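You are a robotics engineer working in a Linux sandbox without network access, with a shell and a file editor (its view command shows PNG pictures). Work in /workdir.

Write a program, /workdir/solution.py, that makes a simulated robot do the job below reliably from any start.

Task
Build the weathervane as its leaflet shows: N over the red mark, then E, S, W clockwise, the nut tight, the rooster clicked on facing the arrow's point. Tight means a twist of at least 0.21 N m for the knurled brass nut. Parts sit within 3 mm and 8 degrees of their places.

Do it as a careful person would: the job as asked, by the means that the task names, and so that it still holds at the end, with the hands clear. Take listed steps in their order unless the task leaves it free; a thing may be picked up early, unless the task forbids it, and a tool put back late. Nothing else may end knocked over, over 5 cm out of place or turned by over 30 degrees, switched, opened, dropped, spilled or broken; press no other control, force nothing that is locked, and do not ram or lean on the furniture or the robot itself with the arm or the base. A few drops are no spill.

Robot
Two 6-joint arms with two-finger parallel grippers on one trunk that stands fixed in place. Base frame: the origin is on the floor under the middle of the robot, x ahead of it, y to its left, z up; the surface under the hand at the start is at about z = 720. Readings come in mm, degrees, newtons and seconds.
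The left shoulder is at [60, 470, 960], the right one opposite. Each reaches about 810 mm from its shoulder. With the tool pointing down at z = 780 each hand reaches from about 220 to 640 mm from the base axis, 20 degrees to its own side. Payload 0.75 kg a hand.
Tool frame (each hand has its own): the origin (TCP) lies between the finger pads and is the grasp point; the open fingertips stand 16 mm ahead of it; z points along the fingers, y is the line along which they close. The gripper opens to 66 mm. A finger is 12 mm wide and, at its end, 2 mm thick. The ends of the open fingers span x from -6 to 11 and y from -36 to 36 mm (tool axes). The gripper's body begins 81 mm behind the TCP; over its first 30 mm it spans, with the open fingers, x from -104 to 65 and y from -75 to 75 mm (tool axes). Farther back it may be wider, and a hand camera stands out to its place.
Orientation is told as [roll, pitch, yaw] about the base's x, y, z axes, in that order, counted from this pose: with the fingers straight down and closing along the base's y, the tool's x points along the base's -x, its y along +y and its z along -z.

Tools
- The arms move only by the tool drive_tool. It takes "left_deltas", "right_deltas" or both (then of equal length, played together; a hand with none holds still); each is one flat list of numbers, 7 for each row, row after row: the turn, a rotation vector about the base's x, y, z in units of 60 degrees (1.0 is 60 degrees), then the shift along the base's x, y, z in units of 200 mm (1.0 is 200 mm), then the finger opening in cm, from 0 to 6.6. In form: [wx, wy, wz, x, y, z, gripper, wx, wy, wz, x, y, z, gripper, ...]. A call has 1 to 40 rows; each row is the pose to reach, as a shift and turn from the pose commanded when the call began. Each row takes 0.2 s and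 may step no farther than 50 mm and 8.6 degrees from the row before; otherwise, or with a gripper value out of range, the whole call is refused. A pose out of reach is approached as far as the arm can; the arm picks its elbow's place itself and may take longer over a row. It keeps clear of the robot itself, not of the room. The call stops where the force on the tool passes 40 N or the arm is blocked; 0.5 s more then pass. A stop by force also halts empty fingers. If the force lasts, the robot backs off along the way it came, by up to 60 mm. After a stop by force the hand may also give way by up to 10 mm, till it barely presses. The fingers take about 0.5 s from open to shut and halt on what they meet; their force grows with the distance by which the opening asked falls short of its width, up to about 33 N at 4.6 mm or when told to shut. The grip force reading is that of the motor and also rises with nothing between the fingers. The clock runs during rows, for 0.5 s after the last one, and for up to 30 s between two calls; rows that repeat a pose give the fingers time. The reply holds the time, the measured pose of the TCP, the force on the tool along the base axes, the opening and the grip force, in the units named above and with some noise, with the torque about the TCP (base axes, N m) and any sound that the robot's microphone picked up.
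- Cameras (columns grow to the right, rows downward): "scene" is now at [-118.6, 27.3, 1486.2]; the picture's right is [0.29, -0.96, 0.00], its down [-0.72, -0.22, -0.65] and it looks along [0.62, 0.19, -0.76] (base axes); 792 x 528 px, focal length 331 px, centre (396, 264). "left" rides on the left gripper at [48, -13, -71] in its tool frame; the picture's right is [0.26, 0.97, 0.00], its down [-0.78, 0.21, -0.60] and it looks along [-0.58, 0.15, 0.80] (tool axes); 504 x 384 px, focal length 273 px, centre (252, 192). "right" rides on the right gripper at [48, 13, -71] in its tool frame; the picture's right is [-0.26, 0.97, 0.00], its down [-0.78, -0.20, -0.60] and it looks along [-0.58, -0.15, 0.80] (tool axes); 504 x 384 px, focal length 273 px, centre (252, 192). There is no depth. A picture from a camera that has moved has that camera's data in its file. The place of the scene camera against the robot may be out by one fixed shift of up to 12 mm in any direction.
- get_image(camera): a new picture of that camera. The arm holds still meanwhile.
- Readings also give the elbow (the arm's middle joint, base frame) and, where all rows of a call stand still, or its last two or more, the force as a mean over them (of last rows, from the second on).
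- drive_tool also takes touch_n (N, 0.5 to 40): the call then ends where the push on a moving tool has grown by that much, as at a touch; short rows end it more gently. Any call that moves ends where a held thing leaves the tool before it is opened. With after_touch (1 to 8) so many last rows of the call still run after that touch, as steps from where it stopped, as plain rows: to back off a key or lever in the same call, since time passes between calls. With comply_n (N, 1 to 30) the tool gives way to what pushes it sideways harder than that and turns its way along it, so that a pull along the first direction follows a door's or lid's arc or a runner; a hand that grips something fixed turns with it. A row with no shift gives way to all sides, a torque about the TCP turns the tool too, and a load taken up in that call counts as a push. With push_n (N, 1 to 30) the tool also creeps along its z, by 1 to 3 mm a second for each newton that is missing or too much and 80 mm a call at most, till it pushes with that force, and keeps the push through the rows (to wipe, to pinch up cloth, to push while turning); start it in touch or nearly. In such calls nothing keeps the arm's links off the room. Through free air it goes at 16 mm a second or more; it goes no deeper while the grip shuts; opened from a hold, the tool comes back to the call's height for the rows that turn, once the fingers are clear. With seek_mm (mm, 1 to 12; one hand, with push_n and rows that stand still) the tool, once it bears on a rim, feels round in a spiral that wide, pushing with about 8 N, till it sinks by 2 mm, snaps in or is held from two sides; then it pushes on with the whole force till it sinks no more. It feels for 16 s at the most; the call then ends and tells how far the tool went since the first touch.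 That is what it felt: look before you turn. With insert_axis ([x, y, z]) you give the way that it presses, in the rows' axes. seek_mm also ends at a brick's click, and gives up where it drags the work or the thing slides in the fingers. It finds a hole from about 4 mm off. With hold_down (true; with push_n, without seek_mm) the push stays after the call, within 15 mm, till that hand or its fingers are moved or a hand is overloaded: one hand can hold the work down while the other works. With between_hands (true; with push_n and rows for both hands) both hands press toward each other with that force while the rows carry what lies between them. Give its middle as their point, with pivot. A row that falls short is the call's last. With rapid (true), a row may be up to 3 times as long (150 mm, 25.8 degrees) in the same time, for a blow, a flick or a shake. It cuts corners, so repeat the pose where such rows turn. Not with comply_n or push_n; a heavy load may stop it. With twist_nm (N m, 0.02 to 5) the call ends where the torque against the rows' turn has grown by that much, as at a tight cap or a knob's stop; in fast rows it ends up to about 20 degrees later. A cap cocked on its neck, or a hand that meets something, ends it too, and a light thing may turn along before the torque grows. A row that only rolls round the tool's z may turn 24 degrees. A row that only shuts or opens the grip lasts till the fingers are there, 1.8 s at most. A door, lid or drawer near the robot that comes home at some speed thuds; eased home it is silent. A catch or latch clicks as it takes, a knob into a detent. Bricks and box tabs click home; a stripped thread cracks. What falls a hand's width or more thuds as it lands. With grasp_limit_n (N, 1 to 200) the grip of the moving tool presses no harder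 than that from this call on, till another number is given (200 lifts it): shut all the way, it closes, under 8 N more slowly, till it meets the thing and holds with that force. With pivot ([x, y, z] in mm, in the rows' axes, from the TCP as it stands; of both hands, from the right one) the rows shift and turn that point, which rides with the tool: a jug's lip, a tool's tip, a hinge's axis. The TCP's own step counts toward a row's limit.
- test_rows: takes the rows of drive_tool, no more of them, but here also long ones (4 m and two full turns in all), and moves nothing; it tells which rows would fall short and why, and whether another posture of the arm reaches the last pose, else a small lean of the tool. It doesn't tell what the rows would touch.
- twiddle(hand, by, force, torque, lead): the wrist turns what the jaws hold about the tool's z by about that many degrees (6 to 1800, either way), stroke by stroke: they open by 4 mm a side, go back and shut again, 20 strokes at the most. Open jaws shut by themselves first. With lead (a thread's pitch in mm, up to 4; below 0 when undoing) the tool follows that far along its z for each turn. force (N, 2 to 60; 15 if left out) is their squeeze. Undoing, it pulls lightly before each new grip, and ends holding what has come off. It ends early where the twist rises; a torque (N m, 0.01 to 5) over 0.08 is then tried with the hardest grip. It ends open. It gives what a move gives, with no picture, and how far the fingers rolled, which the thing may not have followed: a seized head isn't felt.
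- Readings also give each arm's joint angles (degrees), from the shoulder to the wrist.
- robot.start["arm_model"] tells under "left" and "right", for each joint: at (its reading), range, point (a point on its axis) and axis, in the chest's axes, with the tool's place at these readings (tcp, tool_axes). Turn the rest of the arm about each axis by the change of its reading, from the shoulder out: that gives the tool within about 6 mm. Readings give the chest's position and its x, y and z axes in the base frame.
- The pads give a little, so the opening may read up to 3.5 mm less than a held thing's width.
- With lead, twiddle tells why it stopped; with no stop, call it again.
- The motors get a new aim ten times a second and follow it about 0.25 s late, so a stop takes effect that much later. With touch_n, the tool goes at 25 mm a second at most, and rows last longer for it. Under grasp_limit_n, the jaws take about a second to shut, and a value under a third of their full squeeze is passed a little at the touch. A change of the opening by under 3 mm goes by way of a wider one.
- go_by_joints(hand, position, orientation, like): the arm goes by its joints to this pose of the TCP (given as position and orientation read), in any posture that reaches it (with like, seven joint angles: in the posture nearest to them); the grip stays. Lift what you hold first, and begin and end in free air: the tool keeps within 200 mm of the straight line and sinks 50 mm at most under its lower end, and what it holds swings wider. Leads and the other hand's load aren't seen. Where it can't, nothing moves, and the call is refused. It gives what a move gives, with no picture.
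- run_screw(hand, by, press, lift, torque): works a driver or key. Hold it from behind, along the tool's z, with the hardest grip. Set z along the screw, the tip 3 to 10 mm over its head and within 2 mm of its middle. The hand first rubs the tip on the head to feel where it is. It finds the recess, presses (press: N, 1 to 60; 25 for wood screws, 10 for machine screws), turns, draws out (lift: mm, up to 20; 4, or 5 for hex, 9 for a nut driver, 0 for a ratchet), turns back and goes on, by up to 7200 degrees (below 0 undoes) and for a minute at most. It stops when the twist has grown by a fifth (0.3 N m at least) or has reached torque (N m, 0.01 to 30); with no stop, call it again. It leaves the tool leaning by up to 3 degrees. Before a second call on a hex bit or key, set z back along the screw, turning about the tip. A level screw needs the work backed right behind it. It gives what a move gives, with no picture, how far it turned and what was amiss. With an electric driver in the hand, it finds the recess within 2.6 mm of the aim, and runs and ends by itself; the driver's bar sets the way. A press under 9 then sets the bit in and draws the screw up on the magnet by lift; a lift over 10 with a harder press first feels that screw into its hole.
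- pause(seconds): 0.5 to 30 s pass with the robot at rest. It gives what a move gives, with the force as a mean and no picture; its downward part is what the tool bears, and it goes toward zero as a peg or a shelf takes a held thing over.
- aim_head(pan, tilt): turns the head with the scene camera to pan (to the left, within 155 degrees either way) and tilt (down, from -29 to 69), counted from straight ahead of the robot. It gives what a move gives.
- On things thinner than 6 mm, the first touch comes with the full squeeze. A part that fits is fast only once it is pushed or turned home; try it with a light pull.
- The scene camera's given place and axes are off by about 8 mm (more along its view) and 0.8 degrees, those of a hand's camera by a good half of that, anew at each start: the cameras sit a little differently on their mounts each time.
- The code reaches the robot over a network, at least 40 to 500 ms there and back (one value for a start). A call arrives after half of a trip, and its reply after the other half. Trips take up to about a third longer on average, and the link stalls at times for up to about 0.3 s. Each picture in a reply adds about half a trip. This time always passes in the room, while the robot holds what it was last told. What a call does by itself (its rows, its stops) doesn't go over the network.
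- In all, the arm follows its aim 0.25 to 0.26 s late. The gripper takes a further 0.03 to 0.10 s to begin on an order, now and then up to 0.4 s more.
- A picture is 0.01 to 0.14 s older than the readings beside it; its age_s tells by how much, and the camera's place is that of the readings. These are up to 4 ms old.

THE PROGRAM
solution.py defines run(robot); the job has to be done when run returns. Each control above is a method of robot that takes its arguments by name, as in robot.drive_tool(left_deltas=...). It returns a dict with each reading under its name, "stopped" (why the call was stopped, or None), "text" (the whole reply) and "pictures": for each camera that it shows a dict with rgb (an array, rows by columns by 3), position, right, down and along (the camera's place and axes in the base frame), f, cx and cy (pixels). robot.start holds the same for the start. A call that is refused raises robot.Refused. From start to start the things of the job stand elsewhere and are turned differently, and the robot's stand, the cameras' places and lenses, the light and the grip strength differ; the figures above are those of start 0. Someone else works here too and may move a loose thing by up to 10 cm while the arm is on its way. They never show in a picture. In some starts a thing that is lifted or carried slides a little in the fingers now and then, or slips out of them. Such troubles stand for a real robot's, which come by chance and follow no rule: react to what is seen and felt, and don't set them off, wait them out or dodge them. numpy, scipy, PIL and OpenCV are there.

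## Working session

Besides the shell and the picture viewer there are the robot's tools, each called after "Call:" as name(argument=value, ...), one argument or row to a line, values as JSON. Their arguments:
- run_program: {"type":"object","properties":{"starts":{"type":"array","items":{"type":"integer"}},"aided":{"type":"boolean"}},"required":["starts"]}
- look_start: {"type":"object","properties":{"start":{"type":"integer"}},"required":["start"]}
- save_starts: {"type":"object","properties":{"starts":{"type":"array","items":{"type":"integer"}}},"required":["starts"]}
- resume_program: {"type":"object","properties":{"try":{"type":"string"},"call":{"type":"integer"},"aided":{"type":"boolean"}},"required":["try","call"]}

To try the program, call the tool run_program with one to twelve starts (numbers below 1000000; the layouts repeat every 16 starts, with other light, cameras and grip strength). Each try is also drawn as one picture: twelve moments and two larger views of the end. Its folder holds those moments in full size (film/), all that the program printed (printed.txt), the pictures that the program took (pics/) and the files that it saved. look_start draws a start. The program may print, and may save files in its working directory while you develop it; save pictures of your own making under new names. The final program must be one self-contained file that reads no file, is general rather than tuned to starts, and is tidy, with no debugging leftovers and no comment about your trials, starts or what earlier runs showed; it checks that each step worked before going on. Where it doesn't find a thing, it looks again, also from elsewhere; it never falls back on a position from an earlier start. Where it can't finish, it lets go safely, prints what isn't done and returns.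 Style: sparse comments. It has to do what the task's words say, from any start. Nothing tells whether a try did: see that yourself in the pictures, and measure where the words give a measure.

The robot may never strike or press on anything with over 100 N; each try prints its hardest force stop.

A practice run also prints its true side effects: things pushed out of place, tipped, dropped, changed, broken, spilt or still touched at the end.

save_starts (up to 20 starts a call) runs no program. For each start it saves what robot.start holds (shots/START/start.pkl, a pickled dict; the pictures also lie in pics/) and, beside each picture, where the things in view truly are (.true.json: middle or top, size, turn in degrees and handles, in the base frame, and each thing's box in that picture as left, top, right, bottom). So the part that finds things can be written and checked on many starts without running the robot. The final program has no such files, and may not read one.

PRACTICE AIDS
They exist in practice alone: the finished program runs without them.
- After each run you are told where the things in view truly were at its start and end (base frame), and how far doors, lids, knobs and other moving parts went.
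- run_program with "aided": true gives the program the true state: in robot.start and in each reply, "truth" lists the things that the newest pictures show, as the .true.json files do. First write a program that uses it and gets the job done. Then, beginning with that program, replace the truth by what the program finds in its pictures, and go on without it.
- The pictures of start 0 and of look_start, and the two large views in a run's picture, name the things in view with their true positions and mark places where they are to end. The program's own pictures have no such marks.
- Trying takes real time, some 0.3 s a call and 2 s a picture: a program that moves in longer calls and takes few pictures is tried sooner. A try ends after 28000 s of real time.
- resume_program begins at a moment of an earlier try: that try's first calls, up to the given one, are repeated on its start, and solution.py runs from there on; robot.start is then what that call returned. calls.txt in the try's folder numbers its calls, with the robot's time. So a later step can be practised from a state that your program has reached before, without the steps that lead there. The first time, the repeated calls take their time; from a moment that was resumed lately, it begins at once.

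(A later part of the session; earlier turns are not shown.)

```bash
cd /workdir/dev; cat p0_head.py p1_geom.py p2_models.py
```

```text
import math

import cv2
import numpy as np
from scipy.spatial.transform import Rotation

DEG = np.pi / 180
UP = np.array([0.0, 0.0, 1.0])


def unit(v):
    v = np.asarray(v, float)
    return v / (np.linalg.norm(v, axis=-1, keepdims=True) + 1e-12)


def wrap(angle, period=360.0):
    return (angle + period / 2) % period - period / 2


def rot(v):
    return cv2.Rodrigues(np.asarray(v, float))[0]


def rotvec(R):
    return Rotation.from_matrix(R[:3, :3]).as_rotvec()


def frame(p=(0, 0, 0), R=None):
    T = np.eye(4)
    T[:3, 3] = p
    if R is not None:
        T[:3, :3] = R
    return T


def shift(x, y, z):
    return frame((x, y, z))


def rx(angle):
    c, s = math.cos(angle * DEG), math.sin(angle * DEG)
    return np.array([[1, 0, 0, 0], [0, c, -s, 0], [0, s, c, 0], [0, 0, 0, 1]])


def ry(angle):
    c, s = math.cos(angle * DEG), math.sin(angle * DEG)
    return np.array([[c, 0, s, 0], [0, 1, 0, 0], [-s, 0, c, 0], [0, 0, 0, 1]])


def rz(angle):
    c, s = math.cos(angle * DEG), math.sin(angle * DEG)
    return np.array([[c, -s, 0, 0], [s, c, 0, 0], [0, 0, 1, 0], [0, 0, 0, 1]])


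def inv(T):
    return frame(-T[:3, :3].T @ T[:3, 3], T[:3, :3].T)


def apply(T, points):
    return np.asarray(points, float) @ T[:3, :3].T + T[:3, 3]


def twist(d):
    return frame(d[:3], rot(d[3:]))


def untwist(T):
    return np.r_[T[:3, 3], rotvec(T)]


def apart(a, b):
    """Distance (mm) and angle (degrees) between two poses."""
    cosine = ((a[:3, :3] * b[:3, :3]).sum() - 1) / 2
    return np.linalg.norm(a[:3, 3] - b[:3, 3]), math.degrees(math.acos(min(1, max(-1, cosine))))


def blend(a, b, count):
    turn, way = rotvec(inv(a) @ b), b[:3, 3] - a[:3, 3]
    return [frame(a[:3, 3] + way * t, a[:3, :3] @ rot(turn * t)) for t in np.arange(1, count + 1) / count]


def adjoint(T):
    """Carries a small motion (shift, turn) from the frame T into its parent."""
    R, A = T[:3, :3], np.zeros((6, 6))
    A[:3, :3] = A[3:, 3:] = R
    x, y, z = T[:3, 3]
    A[:3, 3:] = np.array([[0, -z, y], [z, 0, -x], [-y, x, 0]]) @ R
    return A


def heading(T):
    return np.degrees(np.arctan2(T[1, 0] - T[0, 1], T[0, 0] + T[1, 1]))


def lean(T):
    return np.degrees(np.arccos(np.clip(T[2, 2], -1, 1)))


def spread(xy, z, tilt, yaw):
    return np.diag(np.array([xy, xy, z, tilt * DEG, tilt * DEG, yaw * DEG]) ** 2)


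# ---------------------------------------------------------------- shapes

def ring(radius, z, n=24):
    a = (np.arange(n) + 0.5) * 2 * np.pi / n
    return np.c_[radius * np.cos(a), radius * np.sin(a), np.full(n, float(z))]


def rect(wx, wy, z, x=0.0, y=0.0):
    return np.array([[x + i * wx / 2, y + j * wy / 2, z] for i, j in ((1, 1), (-1, 1), (-1, -1), (1, -1))])


def box(wx, wy, z0, z1, x=0.0, y=0.0):
    return np.array([rect(wx, wy, z0, x, y), rect(wx, wy, z1, x, y)])


def lathe(*profile, n=24):
    return np.array([ring(r, z, n) for r, z in profile])


def plate(outline, thickness):
    return np.array([[(x, y, z) for x, z in outline] for y in (-thickness / 2, thickness / 2)], float)


def stroke(a, b, width, thickness):
    a, b = np.array(a, float), np.array(b, float)
    side = unit(b - a)[::-1] * (-width / 2, width / 2)
    return plate([a - side, b - side, b + side, a + side], thickness)


def oval(x, z, wx, wz, n=20):
    return ring(0.5, 0, n)[:, :2] * (wx, wz) + (x, z)


def facets(rings):
    """Face planes and edges of the convex solid that is spanned by a stack of rings."""
    k, n = rings.shape[:2]
    after = np.roll(rings, -1, 1)
    side = np.cross(after[1:] - rings[:-1], rings[1:] - after[:-1]).reshape(-1, 3)
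    caps = np.cross(rings[[0, -1]], after[[0, -1]]).sum(1)
    normals = unit(np.r_[caps[:1], side, caps[1:]])
    middles = np.r_[[rings[0].mean(0)], (rings[:-1] + after[1:]).reshape(-1, 3) / 2, [rings[-1].mean(0)]]
    normals *= np.sign(((middles - rings.mean((0, 1))) * normals).sum(1))[:, None]
    face = np.r_[np.zeros(n, int), 1 + np.arange(len(side)), np.full(n, len(side) + 1)].reshape(k + 1, n)
    starts = np.r_[rings.reshape(-1, 3), rings[:-1].reshape(-1, 3)]
    ends = np.r_[after.reshape(-1, 3), rings[1:].reshape(-1, 3)]
    one = np.r_[face[:-1].ravel(), face[1:-1].ravel()]
    two = np.r_[face[1:].ravel(), np.roll(face[1:-1], 1, 1).ravel()]
    return np.c_[normals, (normals * middles).sum(1)], np.stack([starts, ends, normals[one], normals[two]], 1)


def skin(solids, step):
    """Points all over the surfaces of boxes and wedges."""
    points = []
    for (a, b, c, d), (e, f, g, h) in np.asarray(solids, float):
        for p, q, r, s in ((a, b, c, d), (e, f, g, h), (a, b, f, e), (b, c, g, f), (c, d, h, g), (d, a, e, h)):
            u, v = (np.linspace(0, 1, int(np.linalg.norm(sides, axis=1).max() / step) + 2)[:, None]
                    for sides in ([q - p, r - s], [s - p, r - q]))
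            points.append(((p + u * (q - p)) * (1 - v[:, None]) + (s + u * (r - s)) * v[:, None]).reshape(-1, 3))
    return np.unique(np.concatenate(points).round(2), axis=0)


class Shape:
    """Convex solids plus outlines drawn on them, with points sampled along all edges."""

    def __init__(self, solids, marks=(), step=1.5):
        self.solids = [np.asarray(s, float) for s in solids]
        parts = [facets(s) for s in self.solids]
        self.planes = [p for p, _ in parts]
        self.middles = np.array([s.mean((0, 1)) for s in self.solids])
        self.radii = np.array([np.linalg.norm(s - m, axis=2).max() for s, m in zip(self.solids, self.middles)])
        self.corners = np.concatenate([s.reshape(-1, 3) for s in self.solids])
        self.low, self.high = self.corners.min(0), self.corners.max(0)
        self.middle, self.radius = (self.low + self.high) / 2, np.linalg.norm(self.high - self.low) / 2
        groups = [e for _, e in parts]
        for line, normal in marks:
            normals = np.tile(normal, (len(line), 1))
            groups.append(np.stack([line, np.roll(line, -1, 0), normals, normals], 1))
        self.edges = np.concatenate(groups)
        a, b, n1, n2 = self.edges.transpose(1, 0, 2)
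        length = np.linalg.norm(b - a, axis=1)
        count = np.maximum(1, np.round(length / step)).astype(int)
        edge = np.repeat(np.arange(len(a)), count)
        part = np.concatenate([(np.arange(c) + 0.5) / c for c in count])
        points, n1, n2 = a[edge] + part[:, None] * (b - a)[edge], n1[edge], n2[edge]
        bend = (n1 * n2).sum(1)[:, None]
        drawn = np.repeat(np.arange(len(groups)), [len(g) for g in groups])[edge] >= len(parts)
        under1 = self.contains(points + 0.3 * unit(n1 * bend - n2) + 0.1 * n1)
        under2 = self.contains(points + 0.3 * unit(n2 * bend - n1) + 0.1 * n2)
        meets = self.contains(points + 0.15 * (n1 + n2))
        keep = (drawn | ~(under1 | under2) | (meets & ~(under1 & under2))) & (length[edge] > 0.2)
        self.edge, self.part = edge[keep], part[keep]
        self.points, self.n1, self.n2 = points[keep], n1[keep], n2[keep]
        self.along = ((b - a) / count[:, None])[self.edge]
        self.sharp = (drawn | (bend[:, 0] < 0.8))[keep]

    def contains(self, points, margin=0.0):
        inside = np.zeros(len(points), bool)
        for planes, middle, radius in zip(self.planes, self.middles, self.radii):
            near = np.flatnonzero(((points - middle) ** 2).sum(1) < (radius + margin) ** 2)
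            inside[near] |= (points[near] @ planes[:, :3].T - planes[:, 3] < margin).all(1)
        return inside

    def gap(self, points, limit):
        """How far the points stay outside the shape, up to the limit."""
        points = points[((points > self.low - limit) & (points < self.high + limit)).all(1)]
        if len(points):
            near = ((points[:, None] - self.middles) ** 2).sum(2) < (self.radii + limit) ** 2
            for k in np.flatnonzero(near.any(0)):
                limit = min(limit, (points[near[:, k]] @ self.planes[k][:, :3].T - self.planes[k][:, 3]).max(1).min())
        return limit

    def hides(self, eye, points, margin):
        """Which of the points lie behind a solid (grown by margin) as seen from the eye."""
        ray = points - eye
        far = np.linalg.norm(ray, axis=1)
        ray = ray / far[:, None]
        offset = self.middles - eye
        ahead = ray @ offset.T
        near = (offset ** 2).sum(1) - ahead ** 2 < (self.radii + max(margin, 0)) ** 2
        hidden = np.zeros(len(points), bool)
        for k in np.flatnonzero(near.any(0)):
            i = np.flatnonzero(near[:, k] & ~hidden)
            planes = self.planes[k]
            rate = ray[i] @ planes[:, :3].T
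            t = (planes[:, 3] + margin - planes[:, :3] @ eye) / np.where(np.abs(rate) < 1e-9, 1e-9, rate)
            enter = np.where(rate <= -1e-9, t, 0).max(1, initial=0)
            leave = np.where(rate > -1e-9, t, np.inf).min(1)
            hidden[i] = enter < np.minimum(leave, far[i] - max(margin, 0))
        return hidden

    def outline(self, eye):
        """Indices of the edge points that show from the eye, and which of them are contour."""
        view = eye - self.points
        front1, front2 = (view * self.n1).sum(1) > 0, (view * self.n2).sum(1) > 0
        i = np.flatnonzero((front1 != front2) | (front1 & self.sharp))
        i = i[~self.hides(eye, self.points[i], -0.12)]
        return i, (front1 != front2)[i]


# ---------------------------------------------------------------- the kit, the gripper

TABLE = 720.0
BOARD_TOP = 9.0
ROD_TOP = 205.0
SLOT_RADIUS = 66.1
HOLDERS = [(130, -97), (200, -97), (130, -35), (200, -35)]
LETTERS = "NESW"


def ball(radius, height, hole):
    a = np.linspace(-1, 1, 7) * np.arcsin(height / 2 / radius)
    return Shape([lathe(*zip(radius * np.cos(a), height / 2 + radius * np.sin(a)))],
                 [(ring(hole, height), UP), (ring(hole, 0), -UP)])


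def letter(*lines, overlap=0.0):
    solids = [box(12, 4.7, 0, 13.3), box(27.8, 4.7, 13.3, 16.7)]
    for line in lines:
        for a, b in zip(np.array(line[:-1], float), np.array(line[1:], float)):
            solids.append(stroke(a - overlap * unit(b - a), b + overlap * unit(b - a), 4.7, 4.7))
    return Shape(solids, step=1.0)


def holed(solids, hole, height):
    return Shape(solids, [(hole + (0, 0, height), UP), (hole, -UP)])


def make_shapes():
    square = rect(9.2, 9.2, 0)
    quarters = [rz(90 * k) for k in range(4)]
    shapes = {
        "board": Shape([box(540, 280, 0, BOARD_TOP)] + [box(27.9, 15.8, BOARD_TOP, 21, x, y) for x, y in HOLDERS], step=3),
        "base": Shape([[rect(114.2, 114.2, 0), rect(114.2, 114.2, 17), rect(112.2, 112.2, 18)], box(7.7, 7.7, 18, 164.7),
                       lathe((2.8, 164.7), (2.8, 181.6), n=12), lathe((2.35, 181.6), (2.35, 203), (0.8, ROD_TOP), n=12)],
                      [(np.array([(-26.2, -31.7, 18), (26.2, -31.7, 18), (0, -53.9, 18)]), UP)], 2.0),
        "cupola": holed([box(55.8, 55.8, 0, 52)], square, 52),
        "roof": holed([[rect(72, 72, 0), rect(72, 72, 2.9), rect(21.8, 21.8, 21.2)], box(21.8, 21.8, 21.2, 34)], square, 34),
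        "large ball": ball(17.9, 28, 5.65),
        "small ball": ball(13.3, 20, 5.65),
        "nut": holed([lathe((13.5, 0), (13.5, 14))], ring(3.1, 0, 12), 14),
        "cross": Shape([box(23.6, 23.6, 0, 16)]
                       + [apply(q, s) for q in quarters for s in (box(43.6, 4.8, 3.2, 8, 33.6), box(21.7, 13.6, 0, 16, SLOT_RADIUS))],
                       [(square + (0, 0, 16), UP), (square, -UP)] + [(apply(q, rect(13.1, 5.9, 16, SLOT_RADIUS)), UP) for q in quarters]),
        "N": letter([(-11.05, 16), (-11.05, 50)], [(11.05, 16), (11.05, 50)], [(-11.1, 48.8), (11.1, 18.5)]),
        "E": letter([(-9.8, 16), (-9.8, 50.3)], [(-9.8, 48), (11.4, 48)], [(-9.8, 33.2), (7.4, 33.2)], [(-9.8, 18.3), (11.4, 18.3)]),
        "S": letter([(10.7, 43.9), (4.3, 48.1), (-4.5, 48.1), (-10.2, 43.4), (-9.8, 37.6), (-4, 34.4), (5.2, 32.8), (10.4, 29),
                     (10.7, 23.2), (5, 19.2), (-3.9, 19.1), (-10, 23.2)], overlap=0.8),
        "W": letter([(-16.3, 49.6), (-8, 17.8), (0, 41.6), (8, 17.8), (16.3, 49.6)]),
        "arrow": Shape([lathe((8.85, 0), (8.85, 22.5)), lathe((2.6, 22.5), (2.6, 32), (1, 34), n=12), box(127, 4.7, 16.2, 21.1, 0.8),
                        plate([(64.3, 6.1), (93.9, 18.7), (64.3, 31.3)], 4.6)]
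                       + [plate([(-93.6, 18.7 + s), (-85, 18.7), (-59.1, 18.7), (-69, 18.7 + s)], 2.6) for s in (-12.7, 12.7)]),
        "rooster": Shape([lathe((7.85, 0), (7.85, 15), (4.3, 19.5), n=16), plate([(-4.2, 19.5), (4.2, 19.5), (6.2, 32), (-6.2, 32)], 5.9),
                          plate(oval(0, 45.3, 51.7, 33.3), 5.9), plate(oval(-3, 46.2, 29.7, 15.6), 6.7),
                          plate([(10, 57), (18.4, 79), (28.7, 76), (28.7, 58.5), (24.6, 42)], 5.9),
                          plate(oval(24.8, 80.7, 13.9, 13.9, 12), 5.9), plate(oval(31.9, 71.4, 5.5, 11, 10), 4.6),
                          plate([(30, 83.3), (39, 80.3), (30, 78.5)], 4)]
                         + [plate(oval(23.8 + 6.25 * i, 90.6 - 2 * abs(i), 6.2, 11.7, 10), 4.6) for i in (-1, 0, 1)]
                         + [plate(feather, 4.4) for feather in (
                             [(-16.6, 57.7), (-18.8, 76.2), (-24.6, 87.3), (-32.9, 91.7), (-31.9, 76), (-28, 50)],
                             [(-36.1, 79.8), (-45.1, 79.8), (-39.8, 68), (-27, 52), (-27, 70)],
                             [(-43.1, 68.9), (-51.5, 65.9), (-44.8, 58.8), (-27, 49), (-28, 60)],
                             [(-46.5, 57.6), (-51.6, 52), (-42.9, 47.2), (-24, 45.7), (-28, 54)])]),
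    }
    return shapes


def finger_solid(side, *sections):
    return [[(a, side * inner, z), (b, side * inner, z), (b, side * outer, z), (a, side * outer, z)]
            for a, b, inner, outer, z in sections]


SHAPES = make_shapes()
TIP, KNEE = (8.9, -1.1, 0.16, 1.7, 16), (19.6, -20.2, 5.44, 25.7, -38)
WINDOWS = {side: np.array([(2.7, 1.92 * side, -2), (9.9, 5.44 * side, -38), (-10.2, 5.44 * side, -38)]) for side in (-1, 1)}
FINGERS = {side: Shape([finger_solid(side, TIP, KNEE)], step=8) for side in (-1, 1)}
KNUCKLES = {side: Shape([finger_solid(side, KNEE, (29, -29, 6.5, 32, -52)),
                         finger_solid(side, (29, -29, 6.5, 32, -52), (29, -29, 8, 38, -82))], step=8) for side in (-1, 1)}
HOUSING = Shape([box(68, 152, -125, -81), box(76, 80, -235, -125), box(78, 54, -160, -100, -69)], step=20)
CAMERA_CASE = {side: box(36, 28, -100, -62, 50, -13 * side) for side in (-1, 1)}
FINGER_SKIN = {side: np.r_[skin(FINGERS[side].solids, 3.5), skin(KNUCKLES[side].solids, 7)] for side in (-1, 1)}
BODY_SKIN = {side: skin(HOUSING.solids + [CAMERA_CASE[side]], 10) for side in (-1, 1)}
LIMB = Shape([box(330, 70, -35, 35, 150)], step=40)
LIMB_SKIN = skin(LIMB.solids, 25)
TRUNK_PLATE = Shape([box(400, 1400, 600, 835, -25)], step=200)
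```

```bash
cd /workdir/dev; cat p3_vision.py p4_belief.py
```

```text
# ---------------------------------------------------------------- edge fitting

BINS = 8


def camera_pose(picture):
    u, _, vt = np.linalg.svd(np.c_[picture["right"], picture["down"], picture["along"]])
    return frame(picture["position"], u @ vt)


class View:
    """One picture with the gradient maps that the fitting needs."""

    def __init__(self, picture):
        self.rgb = np.ascontiguousarray(picture["rgb"])
        self.f = float(picture["f"])
        self.centre = np.array([picture["cx"], picture["cy"]]) - 0.5
        self.size = np.array(self.rgb.shape[1::-1])
        self.told = camera_pose(picture)
        self.smooth = cv2.GaussianBlur(self.rgb.astype(np.float32), (0, 0), 0.7)
        gain = 140 / (cv2.GaussianBlur(self.smooth.mean(2), (0, 0), 2.5)[..., None] + 40)
        self.gx = cv2.Scharr(self.smooth, -1, 1, 0) * gain / 32
        self.gy = cv2.Scharr(self.smooth, -1, 0, 1) * gain / 32
        self.maps = {}

    def project(self, points):
        return points[..., :2] / np.maximum(points[..., 2:], 1.0) * self.f + self.centre

    def rays(self, pixels):
        flat = (np.asarray(pixels, float) - self.centre) / self.f
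        return np.concatenate([flat, np.ones_like(flat[..., :1])], -1)

    def holds(self, pixels, border=3):
        return ((pixels > border) & (pixels < self.size - 1 - border)).all(-1)

    def sample(self, image, pixels):
        pixels = pixels.astype(np.float32)
        return cv2.remap(image, pixels[..., 0], pixels[..., 1], cv2.INTER_LINEAR, borderMode=cv2.BORDER_REPLICATE)

    def response(self, reach):
        """For each edge direction, how clearly such an edge runs within reach of each pixel."""
        if reach not in self.maps:
            xx, yy, xy = ((a * b).sum(2) for a, b in ((self.gx, self.gx), (self.gy, self.gy), (self.gx, self.gy)))
            total = xx + yy + 60
            disc = cv2.getStructuringElement(cv2.MORPH_ELLIPSE, (2 * reach - 1, 2 * reach - 1))
            maps = []
            for a in np.arange(BINS) * 2 * np.pi / BINS:
                agree = np.maximum(0, ((xx - yy) * float(np.cos(a)) + xy * float(2 * np.sin(a))) / total) ** 2
                maps.append(cv2.GaussianBlur(cv2.dilate(agree, disc), (0, 0), 0.5 * reach + 0.2))
            maps = np.array(maps)
            self.maps[reach] = maps - 0.5 * np.roll(maps, BINS // 2, 0)
        return self.maps[reach]

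    def crossings(self, pixels, normals, reach, keep=3):
        """The clearest edges along each normal: their offsets and their weights."""
        steps = np.arange(-reach - 1, reach + 1.1, 0.5)
        tangents = normals[:, ::-1] * (-1, 1)
        line = pixels[:, None] + steps[:, None] * normals[:, None]
        gx, gy = (sum(self.sample(g, line + k * tangents[:, None]) for k in (-1.2, 0, 1.2)) / 3
                  for g in (self.gx, self.gy))
        nx, ny = normals.T[:, :, None, None]
        power = ((gx * nx + gy * ny) ** 2).sum(2) - 2 * ((gy * nx - gx * ny) ** 2).sum(2)
        s = np.sqrt(np.maximum(power, 0)).astype(np.float32)
        rival = cv2.dilate(s, np.ones((1, 13), np.uint8))[:, 1:-1]
        before, here, after = s[:, :-2], s[:, 1:-1], s[:, 2:]
        weight = (here > before) * (here >= after) * here ** 2 / (here ** 2 + 20) * np.sqrt(here / (rival + 1e-6))
        offset = steps[1:-1] + 0.25 * (before - after) / np.minimum(before - 2 * here + after, -1e-6)
        best = np.argsort(-weight, 1)[:, :keep]
        weight = np.take_along_axis(weight, best, 1)
        return np.where(weight > 0, np.take_along_axis(offset, best, 1), 0), weight


class Trace:
    """The edge points of a shape that show in a view; pose and covers are in the camera's frame."""

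    def __init__(self, view, shape, pose, covers=(), most=400):
        self.view = view
        i, contour = shape.outline(inv(pose)[:3, 3])
        points = apply(pose, shape.points[i])
        length = np.linalg.norm(view.project(apply(pose, shape.points[i] + shape.along[i])) - view.project(points), axis=1)
        weight = np.minimum(length, 12) * np.where(contour, 1.0, 0.6)
        shows = (points[:, 2] > 25) & view.holds(view.project(points))
        for other, where, margin in covers:
            if shows.any():
                back = inv(where)
                shows[shows] = ~other.hides(back[:3, 3], apply(back, points[shows]), margin)
        self.length = weight[shows].sum()
        self.share = self.length / (weight.sum() + 1e-9)
        i, weight = i[shows], weight[shows]
        if len(i) > most:
            picks = np.searchsorted(np.cumsum(weight), (np.arange(most) + 0.5) * self.length / most)
            picks, weight = np.unique(picks, return_counts=True)
            i = i[picks]
        self.index, self.points, self.along = i, shape.points[i], shape.along[i]
        self.weight = weight / (weight.sum() + 1e-9)

    def at(self, pose):
        """Pixels, edge normals, and the pixels' rates under a small motion in the shape's frame."""
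        points = apply(pose, self.points)
        pixels = self.view.project(points)
        normals = unit(self.view.project(apply(pose, self.points + 0.1 * self.along)) - pixels)[:, ::-1] * (1, -1)
        depth = np.maximum(points[:, 2], 1.0)[:, None, None]
        rate = (pose[:2, :3] - points[:, :2, None] / depth * pose[2, :3]) * self.view.f / depth
        return pixels, normals, np.concatenate([rate, np.cross(self.points[:, None], rate)], 2)

    def agreement(self, pixels, normals, reach, every=1):
        maps = self.view.response(reach)
        bins = np.round(np.arctan2(normals[::every, 1], normals[::every, 0]) / np.pi * BINS).astype(int) % BINS
        at = np.clip(np.round(pixels).astype(int), 0, self.view.size - 1)
        return maps[bins, at[..., 1], at[..., 0]] @ self.weight[::every] / self.weight[::every].sum()


class Fit:
    """A measured pose, the information in it, and the share of the edges that were found."""

    def __init__(self, pose, information, score, merit, trace):
        self.pose, self.information, self.score, self.merit, self.trace = pose, information, score, merit, trace


def polish(trace, prior, root, z, reaches):
    """Pulls the edge points onto the picture's edges; the pose is prior @ twist(root @ z)."""
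    trust = trace.weight * np.clip(trace.length / 12, 3, 60) / 0.5 ** 2
    for reach, widths in reaches:
        pixels, normals, rate = trace.at(prior @ twist(root @ z))
        J = np.einsum("ni,nij->nj", normals, rate)
        A = J @ root
        offsets, weights = trace.view.crossings(pixels, normals, reach)
        step = np.zeros(6)
        for width in widths:
            like = weights * np.exp(-0.5 * ((offsets - (A @ step)[:, None]) / width) ** 2)
            belief = like / (like.sum(1, keepdims=True) + 0.15) * trust[:, None] / max(1, width) ** 2
            step = np.linalg.solve(A.T * belief.sum(1) @ A + np.eye(6), A.T @ (belief * offsets).sum(1) - z)
        z = z + step
    score = (weights * np.exp(-0.5 * (offsets - (A @ step)[:, None]) ** 2)).max(1) @ trace.weight
    merit = score * np.clip(trace.length / 5, 10, 80) - 0.5 * z @ z
    return z, Fit(prior @ twist(root @ z), J.T * belief.sum(1) @ J, score, merit, trace)


def measure(view, shape, prior, covariance, covers=()):
    """The pose near the prior at which the shape's edges fit the view best, or None if it doesn't show."""
    trace = Trace(view, shape, prior, covers, 240)
    if trace.length < 25:
        return None
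    values, vectors = np.linalg.eigh(covariance)
    root = vectors * np.sqrt(np.maximum(values, 1e-12))
    pixels, normals, rate = trace.at(prior)
    flow = rate @ root
    doubt = np.sqrt((flow ** 2).sum((1, 2)) @ trace.weight)
    starts = np.zeros((1, 6))
    if doubt > 1.5:
        rng = np.random.default_rng(0)
        cloud = rng.normal(size=(int(np.clip(25 * doubt ** 2, 400, 4000)), 6)) * 1.3
        metric = np.einsum("n,nij,nik->jk", trace.weight, flow, flow)
        for reach in (4, 4, 2, 2, 1) if doubt > 5 else (2, 2, 1):
            moved = pixels[::2] + np.tensordot(cloud, flow[::2], (1, 2))
            value = 60 * trace.agreement(moved, normals, reach, 2) - 0.5 * (cloud ** 2).sum(1)
            leaders = []
            for _ in range(16):
                leaders.append(cloud[value.argmax()])
                apart = cloud - leaders[-1]
                value[((apart @ metric) * apart).sum(1) < (reach + 0.5) ** 2] = -1e9
            jitter = np.linalg.cholesky(np.linalg.inv(metric / (0.55 * reach) ** 2 + 4 * np.eye(6)))
            cloud = np.r_[leaders, np.repeat(leaders, 40, 0) + rng.normal(size=(640, 6)) @ jitter.T]
        starts = np.r_[starts, leaders[:4]]
    z, _ = max((polish(trace, prior, root, z, [(4, (2, 1.4, 1)), (2, (1, 0.8))]) for z in starts),
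               key=lambda found: found[1].merit)
    trace = Trace(view, shape, prior @ twist(root @ z), covers)
    if trace.length < 25:
        return None
    return polish(trace, prior, root, z, [(3, (1.2, 1, 0.8)), (2, (0.8, 0.7, 0.7))])[1]


# ---------------------------------------------------------------- kinematics

SIDES = {"left": 1, "right": -1}
LOW = np.array([-170.0, -100, 22, -170, -100, -170])
HIGH = np.array([170.0, 68, 170, 170, 120, 170])
UPPER, FOREARM, HAND = (59.55, 0, 300), 300.0, 199.75
FLANGE = shift(HAND, 0, 0) @ ry(90)
AXES = (2, 1, 1, 0, 1, 0)


def links(q):
    """The frame behind each joint, and the tool's, seen from the shoulder."""
    frames = [rz(q[0])]
    for step in (ry(q[1]), shift(*UPPER) @ ry(q[2] - 90), shift(FOREARM, 0, 0) @ rx(q[3]), ry(q[4]), rx(q[5]), FLANGE):
        frames.append(frames[-1] @ step)
    return frames


def joint_rates(frames):
    axes = np.array([T[:3, k] for T, k in zip(frames, AXES)])
    return np.r_[np.cross([T[:3, 3] for T in frames[:6]], axes).T, axes.T] * DEG


def joints_for(tool):
    """Elbow-up joint angles for a tool pose seen from the shoulder, or None."""
    x, y, z = tool[:3, 3] - HAND * tool[:3, 2]
    upper, slant = np.hypot(UPPER[0], UPPER[2]), np.arctan2(UPPER[0], UPPER[2])
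    cosine = (x * x + y * y + z * z - upper ** 2 - FOREARM ** 2) / (2 * upper * FOREARM)
    if abs(cosine) > 1:
        return None
    bend = np.arccos(cosine)
    lift = np.arctan2(np.hypot(x, y), z) - np.arctan2(FOREARM * np.sin(bend), upper + FOREARM * cosine) - slant
    q = np.degrees([np.arctan2(y, x), lift, bend + slant])
    M = (rz(q[0]) @ ry(q[1] + q[2] - 90))[:3, :3].T @ tool[:3, :3] @ FLANGE[:3, :3].T
    return np.r_[q, np.degrees([np.arctan2(M[1, 0], -M[2, 0]), np.arccos(np.clip(M[0, 0], -1, 1)), np.arctan2(M[0, 1], M[0, 2])])]


def pointing(bearing, tilt=0.0, roll=0.0):
    """Fingers down, then tilted toward the bearing."""
    return rz(bearing) @ ry(-tilt) @ rz(roll) @ ry(180)


# ---------------------------------------------------------------- what is known, and how well

class Belief:
    """A Kalman filter over the errors of the arms, of the cameras and of all the parts' poses."""

    def __init__(self):
        self.nodes = []
        self.covariance = np.zeros((0, 0))

    def add(self, node, covariance):
        n = len(self.covariance)
        self.covariance = np.pad(self.covariance, (0, 6))
        self.covariance[n:, n:] = covariance
        self.nodes.append(node)
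        return slice(n, n + 6)

    def between(self, viewer, node):
        """The node's pose in the viewer's frame, and its rates under the state's errors."""
        pose = node.pose()
        if viewer is None:
            return pose, adjoint(inv(pose)) @ node.rates()
        return inv(viewer.pose()) @ pose, adjoint(inv(pose)) @ (node.rates() - viewer.rates())

    def predict(self, viewer, node):
        pose, H = self.between(viewer, node)
        return pose, H @ self.covariance @ H.T + 1e-9 * np.eye(6)

    def absorb(self, H, information, pull):
        across = self.covariance @ H.T
        gain = across @ np.linalg.inv(np.eye(len(H)) + information @ H @ across)
        self.covariance = self.covariance - gain @ information @ across.T
        self.covariance = (self.covariance + self.covariance.T) / 2
        step = gain @ pull
        for node in self.nodes:
            node.correct(step[node.slot])

    def observe(self, viewer, node, fit, noise):
        """Takes in a fit that was made with this belief as its prior."""
        pose, H = self.between(viewer, node)
        prior = H @ self.covariance @ H.T + 1e-9 * np.eye(6)
        offset = untwist(inv(pose) @ fit.pose)
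        soften = np.linalg.inv(np.eye(6) + fit.information @ noise)
        self.absorb(H, soften @ fit.information, soften @ (fit.information @ offset + np.linalg.solve(prior, offset)))

    def expect(self, viewer, node, pose, covariance):
        """Takes in that the node stands at this pose in the viewer's frame."""
        now, H = self.between(viewer, node)
        information = np.linalg.inv(covariance)
        self.absorb(H, information, information @ untwist(inv(now) @ pose))


class Node:
    """A frame whose pose in its parent (None: the room) is uncertain."""

    def __init__(self, belief, parent, local, covariance):
        self.belief, self.parent, self.local = belief, parent, local
        self.slot = belief.add(self, covariance)

    def pose(self):
        return self.local if self.parent is None else self.parent.pose() @ self.local

    def own_rates(self):
        return adjoint(self.pose())

    def rates(self):
        J = np.zeros((6, len(self.belief.covariance))) if self.parent is None else self.parent.rates()
        J[:, self.slot] = self.own_rates()
        return J

    def correct(self, step):
        self.local = self.local @ twist(step)

    def loosen(self, covariance):
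        self.belief.covariance[self.slot, self.slot] += covariance

    def fade(self, kept, covariance):
        self.belief.covariance[self.slot] *= kept
        self.belief.covariance[:, self.slot] *= kept
        self.loosen((1 - kept ** 2) * covariance)

    def put(self, parent, local, covariance):
        self.parent, self.local = parent, local
        self.fade(0.0, covariance)

    def attach(self, parent):
        self.local, H = self.belief.between(parent, self)
        self.parent = parent
        P = self.belief.covariance
        P[self.slot] = H @ P
        P[:, self.slot] = P @ H.T

    def rides(self, other):
        return self.parent is other or (self.parent is not None and self.parent.rides(other))


class Joints(Node):
    """An arm's six joints, whose readings are off by fixed angles."""

    def __init__(self, belief, parent):
        super().__init__(belief, parent, np.eye(4), np.diag(np.array([0.7, 0.7, 0.7, 2.0, 2.0, 2.0]) ** 2))
        self.offsets = np.zeros(6)
        self.read(np.zeros(6))

    def read(self, q):
        self.q = q
        self.frames = links(q + self.offsets)
        self.local = self.frames[-1]

    def own_rates(self):
        return adjoint(self.parent.pose()) @ joint_rates(self.frames)

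    def correct(self, step):
        self.offsets = self.offsets + step
        self.read(self.q)
```

```bash
cd /workdir/dev; cat p5_arm.py p6_rig.py
```

```text
# ---------------------------------------------------------------- one arm

OPEN = 66.0
FLEX = spread(0.45, 0.45, 0.12, 0.12)
FRICTION = np.array([0.17, 1.1, 0.42, 0.13, 0.22, 0.2])
SOFTNESS = np.array([0.0, 0.2, 0.09, 0.4, 0.2, 0.0])
MASSES = ((1, 0.79, (20, 0, 207)), (2, 0.32, (105, 0, 0)), (3, 0.41, (-50, 0, 0)), (4, 0.12, (46, 0, 0)), (5, 0.6, (100, 0, 10)))


def sag(q):
    """How far the arm's own weight bends each joint, in degrees."""
    frames = links(q)
    rates, torque = joint_rates(frames) / DEG, np.zeros(6)
    for link, mass, centre in MASSES:
        x, y, _ = apply(frames[link], centre)
        torque[:link + 1] -= (mass * 9.81e-3 * (rates[2] + rates[3] * y - rates[4] * x))[:link + 1]
    return SOFTNESS * torque


class Arm:
    def __init__(self, rig, side):
        self.rig, self.side, self.sign = rig, side, SIDES[side]
        self.mirror = np.array([-1, 1, 1, -1, 1, -1]) if side == "left" else np.ones(6)
        self.origin = shift(60, 470 * self.sign, 960)
        start = rig.robot.start
        self.mount = inv(self.told(start)) @ camera_pose(start["pictures"][side])
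        self.stand = Node(rig.belief, rig.trunk, self.origin, spread(3, 2, 0.3, 0.1))
        self.joints = Joints(rig.belief, self.stand)
        self.flange = Node(rig.belief, self.joints, np.eye(4), spread(0.6, 0.6, 0.2, 0.2))
        self.tool = Node(rig.belief, self.flange, np.eye(4), FLEX)
        self.camera = Node(rig.belief, self.tool, self.mount, spread(2.6, 3.6, 0.45, 0.45))
        self.home = np.array([-20.0 * self.sign, -25, 100, 0, 85, -20.0 * self.sign])
        self.asked = self.opening = OPEN
        self.way, self.bias, self.band = np.zeros(6), np.zeros(6), FRICTION.copy()
        self.aim = self.wanted = self.held = None
        self.note(start)

    def told(self, reply):
        roll, pitch, yaw = reply[self.side + "_orientation"]
        return shift(*reply[self.side + "_position"]) @ rz(yaw) @ ry(pitch) @ rx(roll) @ ry(180)

    def note(self, reply):
        self.reply, self.opening = reply, reply[self.side + "_opening"]
        self.note_pose(self.told(reply), np.delete(reply[self.side + "_joint angles"], 2) * self.mirror, 0.05)

    def note_pose(self, told, q, doubt):
        """Joint angles from the tool's pose, which is read more finely than they are."""
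        weights = np.array([1, 1, 1, 1500, 1500, 1500]) / 0.05
        guess = q
        for _ in range(2):
            frames = links(q)
            A = adjoint(inv(frames[-1])) @ joint_rates(frames) * weights[:, None]
            miss = untwist(inv(self.origin @ frames[-1]) @ told) * weights
            q = q + np.linalg.solve(A.T @ A + np.eye(6) / doubt ** 2, A.T @ miss + (guess - q) / doubt ** 2)
        self.tool.fade(np.exp(-np.linalg.norm(q - self.joints.q) / 25), FLEX)
        self.joints.read(q)

    @property
    def q(self):
        return self.joints.q

    def frames(self, q):
        """Where the links and the tool truly are at these readings."""
        stand = self.stand.pose()
        frames = [stand @ T for T in links(q + self.joints.offsets)]
        return frames[:6] + [frames[6] @ self.flange.local @ self.tool.local]

    def solver(self):
        """A function from a true tool pose to joint readings, or to None out of reach."""
        before, after, offsets = inv(self.stand.pose()), inv(self.flange.local @ self.tool.local), self.joints.offsets

        def solve(tool):
            q = joints_for(before @ tool @ after)
            return q - offsets if q is not None and ((q - offsets > LOW) & (q - offsets < HIGH)).all() else None
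        return solve

    def line(self, poses, step):
        """Joint angles along straight lines through the poses, or None if the arm can't keep to them."""
        solve = self.solver()
        path = [solve(poses[0])]
        for a, b in zip(poses, poses[1:]):
            distance, angle = apart(a, b)
            path += [solve(T) for T in blend(a, b, int(max(distance / step, angle / 4)) + 1)]
        if any(q is None for q in path) or np.abs(np.diff(path, axis=0)).max() > 8 + step:
            return None
        return path[1:]

    def skin(self, frames, opening):
        fingers = [FINGER_SKIN[s] + (0, s * opening / 2, 0) for s in (-1, 1)]
        return np.r_[apply(frames[6], np.concatenate(fingers + [BODY_SKIN[self.sign]])), apply(frames[2], LIMB_SKIN)]

    def solids(self):
        frames = self.frames(self.q)
        fingers = [(shapes[s], frames[6] @ shift(0, s * self.opening / 2, 0)) for shapes in (FINGERS, KNUCKLES) for s in (-1, 1)]
        return fingers + [(HOUSING, frames[6]), (LIMB, frames[2])]

    def anchor(self):
        """Commands the present pose outright, so that the commanded pose is known again."""
        self.aim = self.origin @ links(self.q - sag(self.q))[-1]
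        angles = Rotation.from_matrix((self.aim @ ry(180))[:3, :3]).as_euler("xyz", degrees=True)
        self.way[:], self.bias[:], self.wanted = 0, 0, self.q
        self.rig.call("go_by_joints", hand=self.side, position=self.aim[:3, 3].tolist(), orientation=angles.tolist(),
                      like=[float(a) for a in self.reply[self.side + "_joint angles"]])

    def send(self, aims, **options):
        for k in range(0, len(aims), 40):
            rows = [np.r_[rotvec(T @ inv(self.aim)) / DEG / 60, (T - self.aim)[:3, 3] / 200, self.asked / 10] for T in aims[k:k + 40]]
            reply = self.rig.call("drive_tool", **{self.side + "_deltas": np.ravel(rows).tolist()}, **options)
            self.aim = aims[k + len(rows) - 1]
            if reply["stopped"]:
                self.anchor()
                return False
        return True

    def follow(self, path, free=True):
        """Drives through joint angles, commanding beyond them by each joint's sag and friction."""
        aims, q = [self.aim], self.q if free else self.wanted
        for goal in path:
            self.way = np.clip(self.way + (goal - q) / 0.06, -1, 1)
            self.bias *= np.exp(-np.linalg.norm(goal - q) / 60)
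            aim = self.origin @ links(goal - sag(goal) - self.bias + self.band * self.way)[-1]
            distance, angle = apart(aims[-1], aim)
            aims += blend(aims[-1], aim, int(max(distance / 48, angle / 8.3)) + 1)
            q = goal
        self.wanted = q
        if not self.send(aims[1:] + aims[-1:]):
            return False
        if free:
            miss = np.clip(self.q - q, -0.6, 0.6)
            self.bias += 0.5 * miss
            self.band = np.clip(self.band - 0.12 * miss * self.way, 0.7 * FRICTION, 1.4 * FRICTION)
        return True

    def swing(self, waypoints):
        path = [self.q]
        for q in waypoints:
            tools = [links(p)[-1] for p in np.linspace(path[-1], q, 7)]
            count = 6 * max(max(d / 32, a / 7) for d, a in map(apart, tools, tools[1:]))
            path += list(np.linspace(path[-1], q, int(max(count, np.abs(q - path[-1]).max() / 9)) + 2)[1:])
        return self.follow(path[1:])

    def slide(self, *poses, step=8.0, free=True):
        path = self.line([self.frames(self.q if free else self.wanted)[6], *poses], step)
        return path is not None and self.follow(path, free)

    def settle(self, tool, point=(0, 0, 0), level=0.4, upright=1.5, tries=5):
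        """Brings a point of the tool's frame to its place, mainly by the joints that stick least."""
        tolerance = np.array([level, level, upright, 1.0 * DEG, 1.0 * DEG, 1.0 * DEG])
        effort = np.array([1.0, 0.12, 0.2, 0.5, 1.0, 1.0])
        for _ in range(tries):
            frames = self.frames(self.q)
            here = apply(frames[6], point)
            miss = np.r_[apply(tool, point) - here, rotvec(tool @ inv(frames[6]))] / tolerance
            if max(np.hypot(*miss[:2]), np.abs(miss[2:]).max()) < 1:
                return True
            A = adjoint(shift(*-here)) @ joint_rates(frames) * effort / tolerance[:, None]
            step = effort * np.linalg.solve(A.T @ A + 0.35 * np.eye(6), A.T @ miss)
            step[1:3] *= np.abs(step[1:3]) > 0.08
            if np.abs(step).max() > 12 or not self.follow([self.q + step]):
                break
        return False

    def grip(self, opening):
        self.asked = float(np.clip(opening, 0, OPEN))
        self.send([self.aim] * 2)


# ---------------------------------------------------------------- both arms among the parts

FIT_NOISE = spread(0.15, 0.2, 0.2, 0.2)
SIGHT = unit((0.0, 0.05, 1.0))


class Trouble(Exception):
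    """A step didn't work out."""


class Part(Node):
    def __init__(self, belief, name):
        super().__init__(belief, None, np.eye(4), np.zeros((6, 6)))
        self.name, self.shape = name, SHAPES[name]
        self.known = self.built = False

    def set(self, parent, local, covariance):
        self.put(parent, local, covariance)
        self.known = True


def strain(q):
    """How awkward a posture is: stretched out, near the wrist's dead point or near a limit."""
    over = ((45 - q[2]) / 15, (q[2] - 145) / 15, (35 - q[4]) / 12, (q[4] - 105) / 10, (abs(q[3]) - 110) / 40, (abs(q[5]) - 125) / 25)
    return sum(max(0, v) ** 2 for v in over)


class Room:
    """What one arm has to keep clear of, as things stand now."""

    def __init__(self, rig, arm, ignore=(), others=True):
        self.arm = arm
        things = [(p.shape, p.pose(), 0) for p in rig.known() if p not in ignore and not p.rides(arm.tool)]
        things.append((TRUNK_PLATE, np.eye(4), 5))
        if others:
            things += [(shape, pose, 15) for shape, pose in rig.other(arm).solids()]
        self.things = [(shape, inv(pose), extra) for shape, pose, extra in things]
        corners = [(apply(pose, shape.corners), extra) for shape, pose, extra in things]
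        self.low = np.array([c.min(0) - extra for c, extra in corners])
        self.high = np.array([c.max(0) + extra for c, extra in corners])

    def gap(self, points, limit):
        low, high = points.min(0), points.max(0)
        limit = min(limit, low[2] - TABLE)
        for k in np.flatnonzero(((low < self.high + limit) & (high > self.low - limit)).all(1)):
            shape, back, extra = self.things[k]
            limit = shape.gap(apply(back, points), limit + extra) - extra
        return limit

    def arm_gap(self, q, opening, limit, load=None):
        frames = self.arm.frames(q)
        limit = self.gap(self.arm.skin(frames, opening), limit)
        return limit if load is None else self.gap(apply(frames[6], load), limit)


class Rig:
    def __init__(self, robot):
        self.robot, self.belief = robot, Belief()
        self.trunk = Node(self.belief, None, np.eye(4), spread(0.01, 5, 0.3, 0.01))
        self.arms = [Arm(self, side) for side in SIDES]
        self.parts = {name: Part(self.belief, name) for name in SHAPES}

    def call(self, name, **arguments):
        reply = getattr(self.robot, name)(**arguments)
        for arm in self.arms:
            arm.note(reply)
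        return reply

    def other(self, arm):
        return self.arms[arm is self.arms[0]]

    def known(self):
        return [part for part in self.parts.values() if part.known]

    def covers(self, camera, *but):
        back = inv(camera)
        things = [(p.shape, p.pose(), 0.0 if p.name == "board" else 0.6) for p in self.known() if p not in but]
        things += [(shape, pose, 1.2) for arm in self.arms for shape, pose in arm.solids()]
        return [(shape, back @ pose, margin) for shape, pose, margin in things]

    def snap(self, arm):
        view = View(self.robot.get_image(camera=arm.side)["pictures"][arm.side])
        arm.note_pose(view.told @ inv(arm.mount), arm.q, 0.3)
        return view

    def fit(self, camera, view, part, least=0.42):
        """Fits a part near where it is expected, and believes a fit that is good enough."""
        prior, covariance = self.belief.predict(camera, part)
        found = measure(view, part.shape, prior, covariance + FIT_NOISE, self.covers(camera.pose(), part))
        if found and found.score > least:
            self.belief.observe(camera, part, found, FIT_NOISE)
        return found

    def fit_fingers(self, arm, view):
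        fingers = Shape([FINGERS[s].solids[0] + (0, s * arm.opening / 2, 0) for s in (-1, 1)],
                        [(WINDOWS[s] + (0, s * arm.opening / 2, 0), (0, -s, 0)) for s in (-1, 1)], 1.0)
        prior, covariance = self.belief.predict(arm.camera, arm.tool)
        found = measure(view, fingers, prior, covariance + 4 * FIT_NOISE)
        if found and found.score > 0.5:
            self.belief.observe(arm.camera, arm.tool, found, 4 * FIT_NOISE)
        return found

    def look(self, arm, *parts):
        view = self.snap(arm)
        return {part: self.fit(arm.camera, view, part) for part in parts}

    def travel(self, arm, goal):
        """Swings the arm to a posture, lifted as far as it takes to pass over everything."""
        room, start, best = Room(self, arm), arm.q, (-np.inf, None)
        load = None if arm.held is None else apply(arm.held.local, arm.held.shape.points[::3])
        opening = max(arm.opening, arm.asked)
        ends = [(arm.frames(q)[6], room.arm_gap(q, opening, 30, load)) for q in (start, goal)]
        for first, last in ((0, 0), (8, 0), (0, 8), (8, 8), (18, 4), (4, 18), (18, 18), (30, 12), (12, 30), (30, 30), (45, 45)):
            way = [start, start - first * np.eye(6)[1], goal - last * np.eye(6)[1], goal]
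            way = [q for k, q in enumerate(way) if k == 0 or np.abs(q - way[k - 1]).max() > 0]
            slack = 0.0
            for a, b in zip(way, way[1:]):
                for q in np.linspace(a, b, int(np.abs((b - a) * (1, 1, 0.8, 0.4, 0.4, 0.2)).max() / 2) + 2)[1:]:
                    tool = arm.frames(q)[6]
                    need = min(30, *(gap - 2 + 0.2 * apart(tool, end)[0] for end, gap in ends))
                    slack = min(slack, room.arm_gap(q, opening, need, load) - need)
                    if slack < best[0]:
                        break
            if slack > best[0]:
                best = slack, way
            if slack > -0.5:
                break
        if best[0] < -18:
            raise Trouble("the %s arm has no clear way" % arm.side)
        if len(best[1]) > 1 and not arm.swing(best[1][1:]):
            raise Trouble("the %s arm was stopped on its way" % arm.side)

    def park(self, arm):
        if np.abs(arm.q - arm.home).max() > 5:
            self.travel(arm, arm.home)

    def viewpoint(self, arm, target, distances, wish, points=None, but=()):
        """A posture from which the hand's camera sees the target; wish rates the line of sight."""
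        solve, room, mount, options = arm.solver(), Room(self, arm), arm.camera.local, []
        for bearing in range(0, 360, 20):
            for tilt, roll in ((t, r) for t in (0, 15, 30, 45, 60, 75) for r in ((0, 180, 90, -90) if t else (0,))):
                turned = pointing(bearing, tilt, roll)
                sight = turned[:3, :3] @ mount[:3, :3] @ SIGHT
                for rank, distance in enumerate(distances):
                    eye = target - distance * sight
                    q = solve(shift(*eye - turned[:3, :3] @ mount[:3, 3]) @ turned)
                    if q is not None:
                        options.append((0.4 * strain(q) + wish(sight) + 0.7 * rank + np.abs(q - arm.q).max() / 150, q, eye))
        things = [(p.shape, inv(p.pose())) for p in self.known() if p not in but]
        things += [(shape, inv(pose)) for shape, pose in self.other(arm).solids()]
        points, best = np.array([target]) if points is None else points, (np.inf, None)
        for cost, q, eye in sorted(options, key=lambda option: option[0]):
            if cost > best[0]:
                break
            hidden = np.any([shape.hides(apply(back, eye), apply(back, points), -0.3) for shape, back in things], 0)
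            cost += 6 * hidden.mean()
            if cost < best[0] and room.arm_gap(q, OPEN, 22) >= 22:
                best = cost, q
        return best[1]
```

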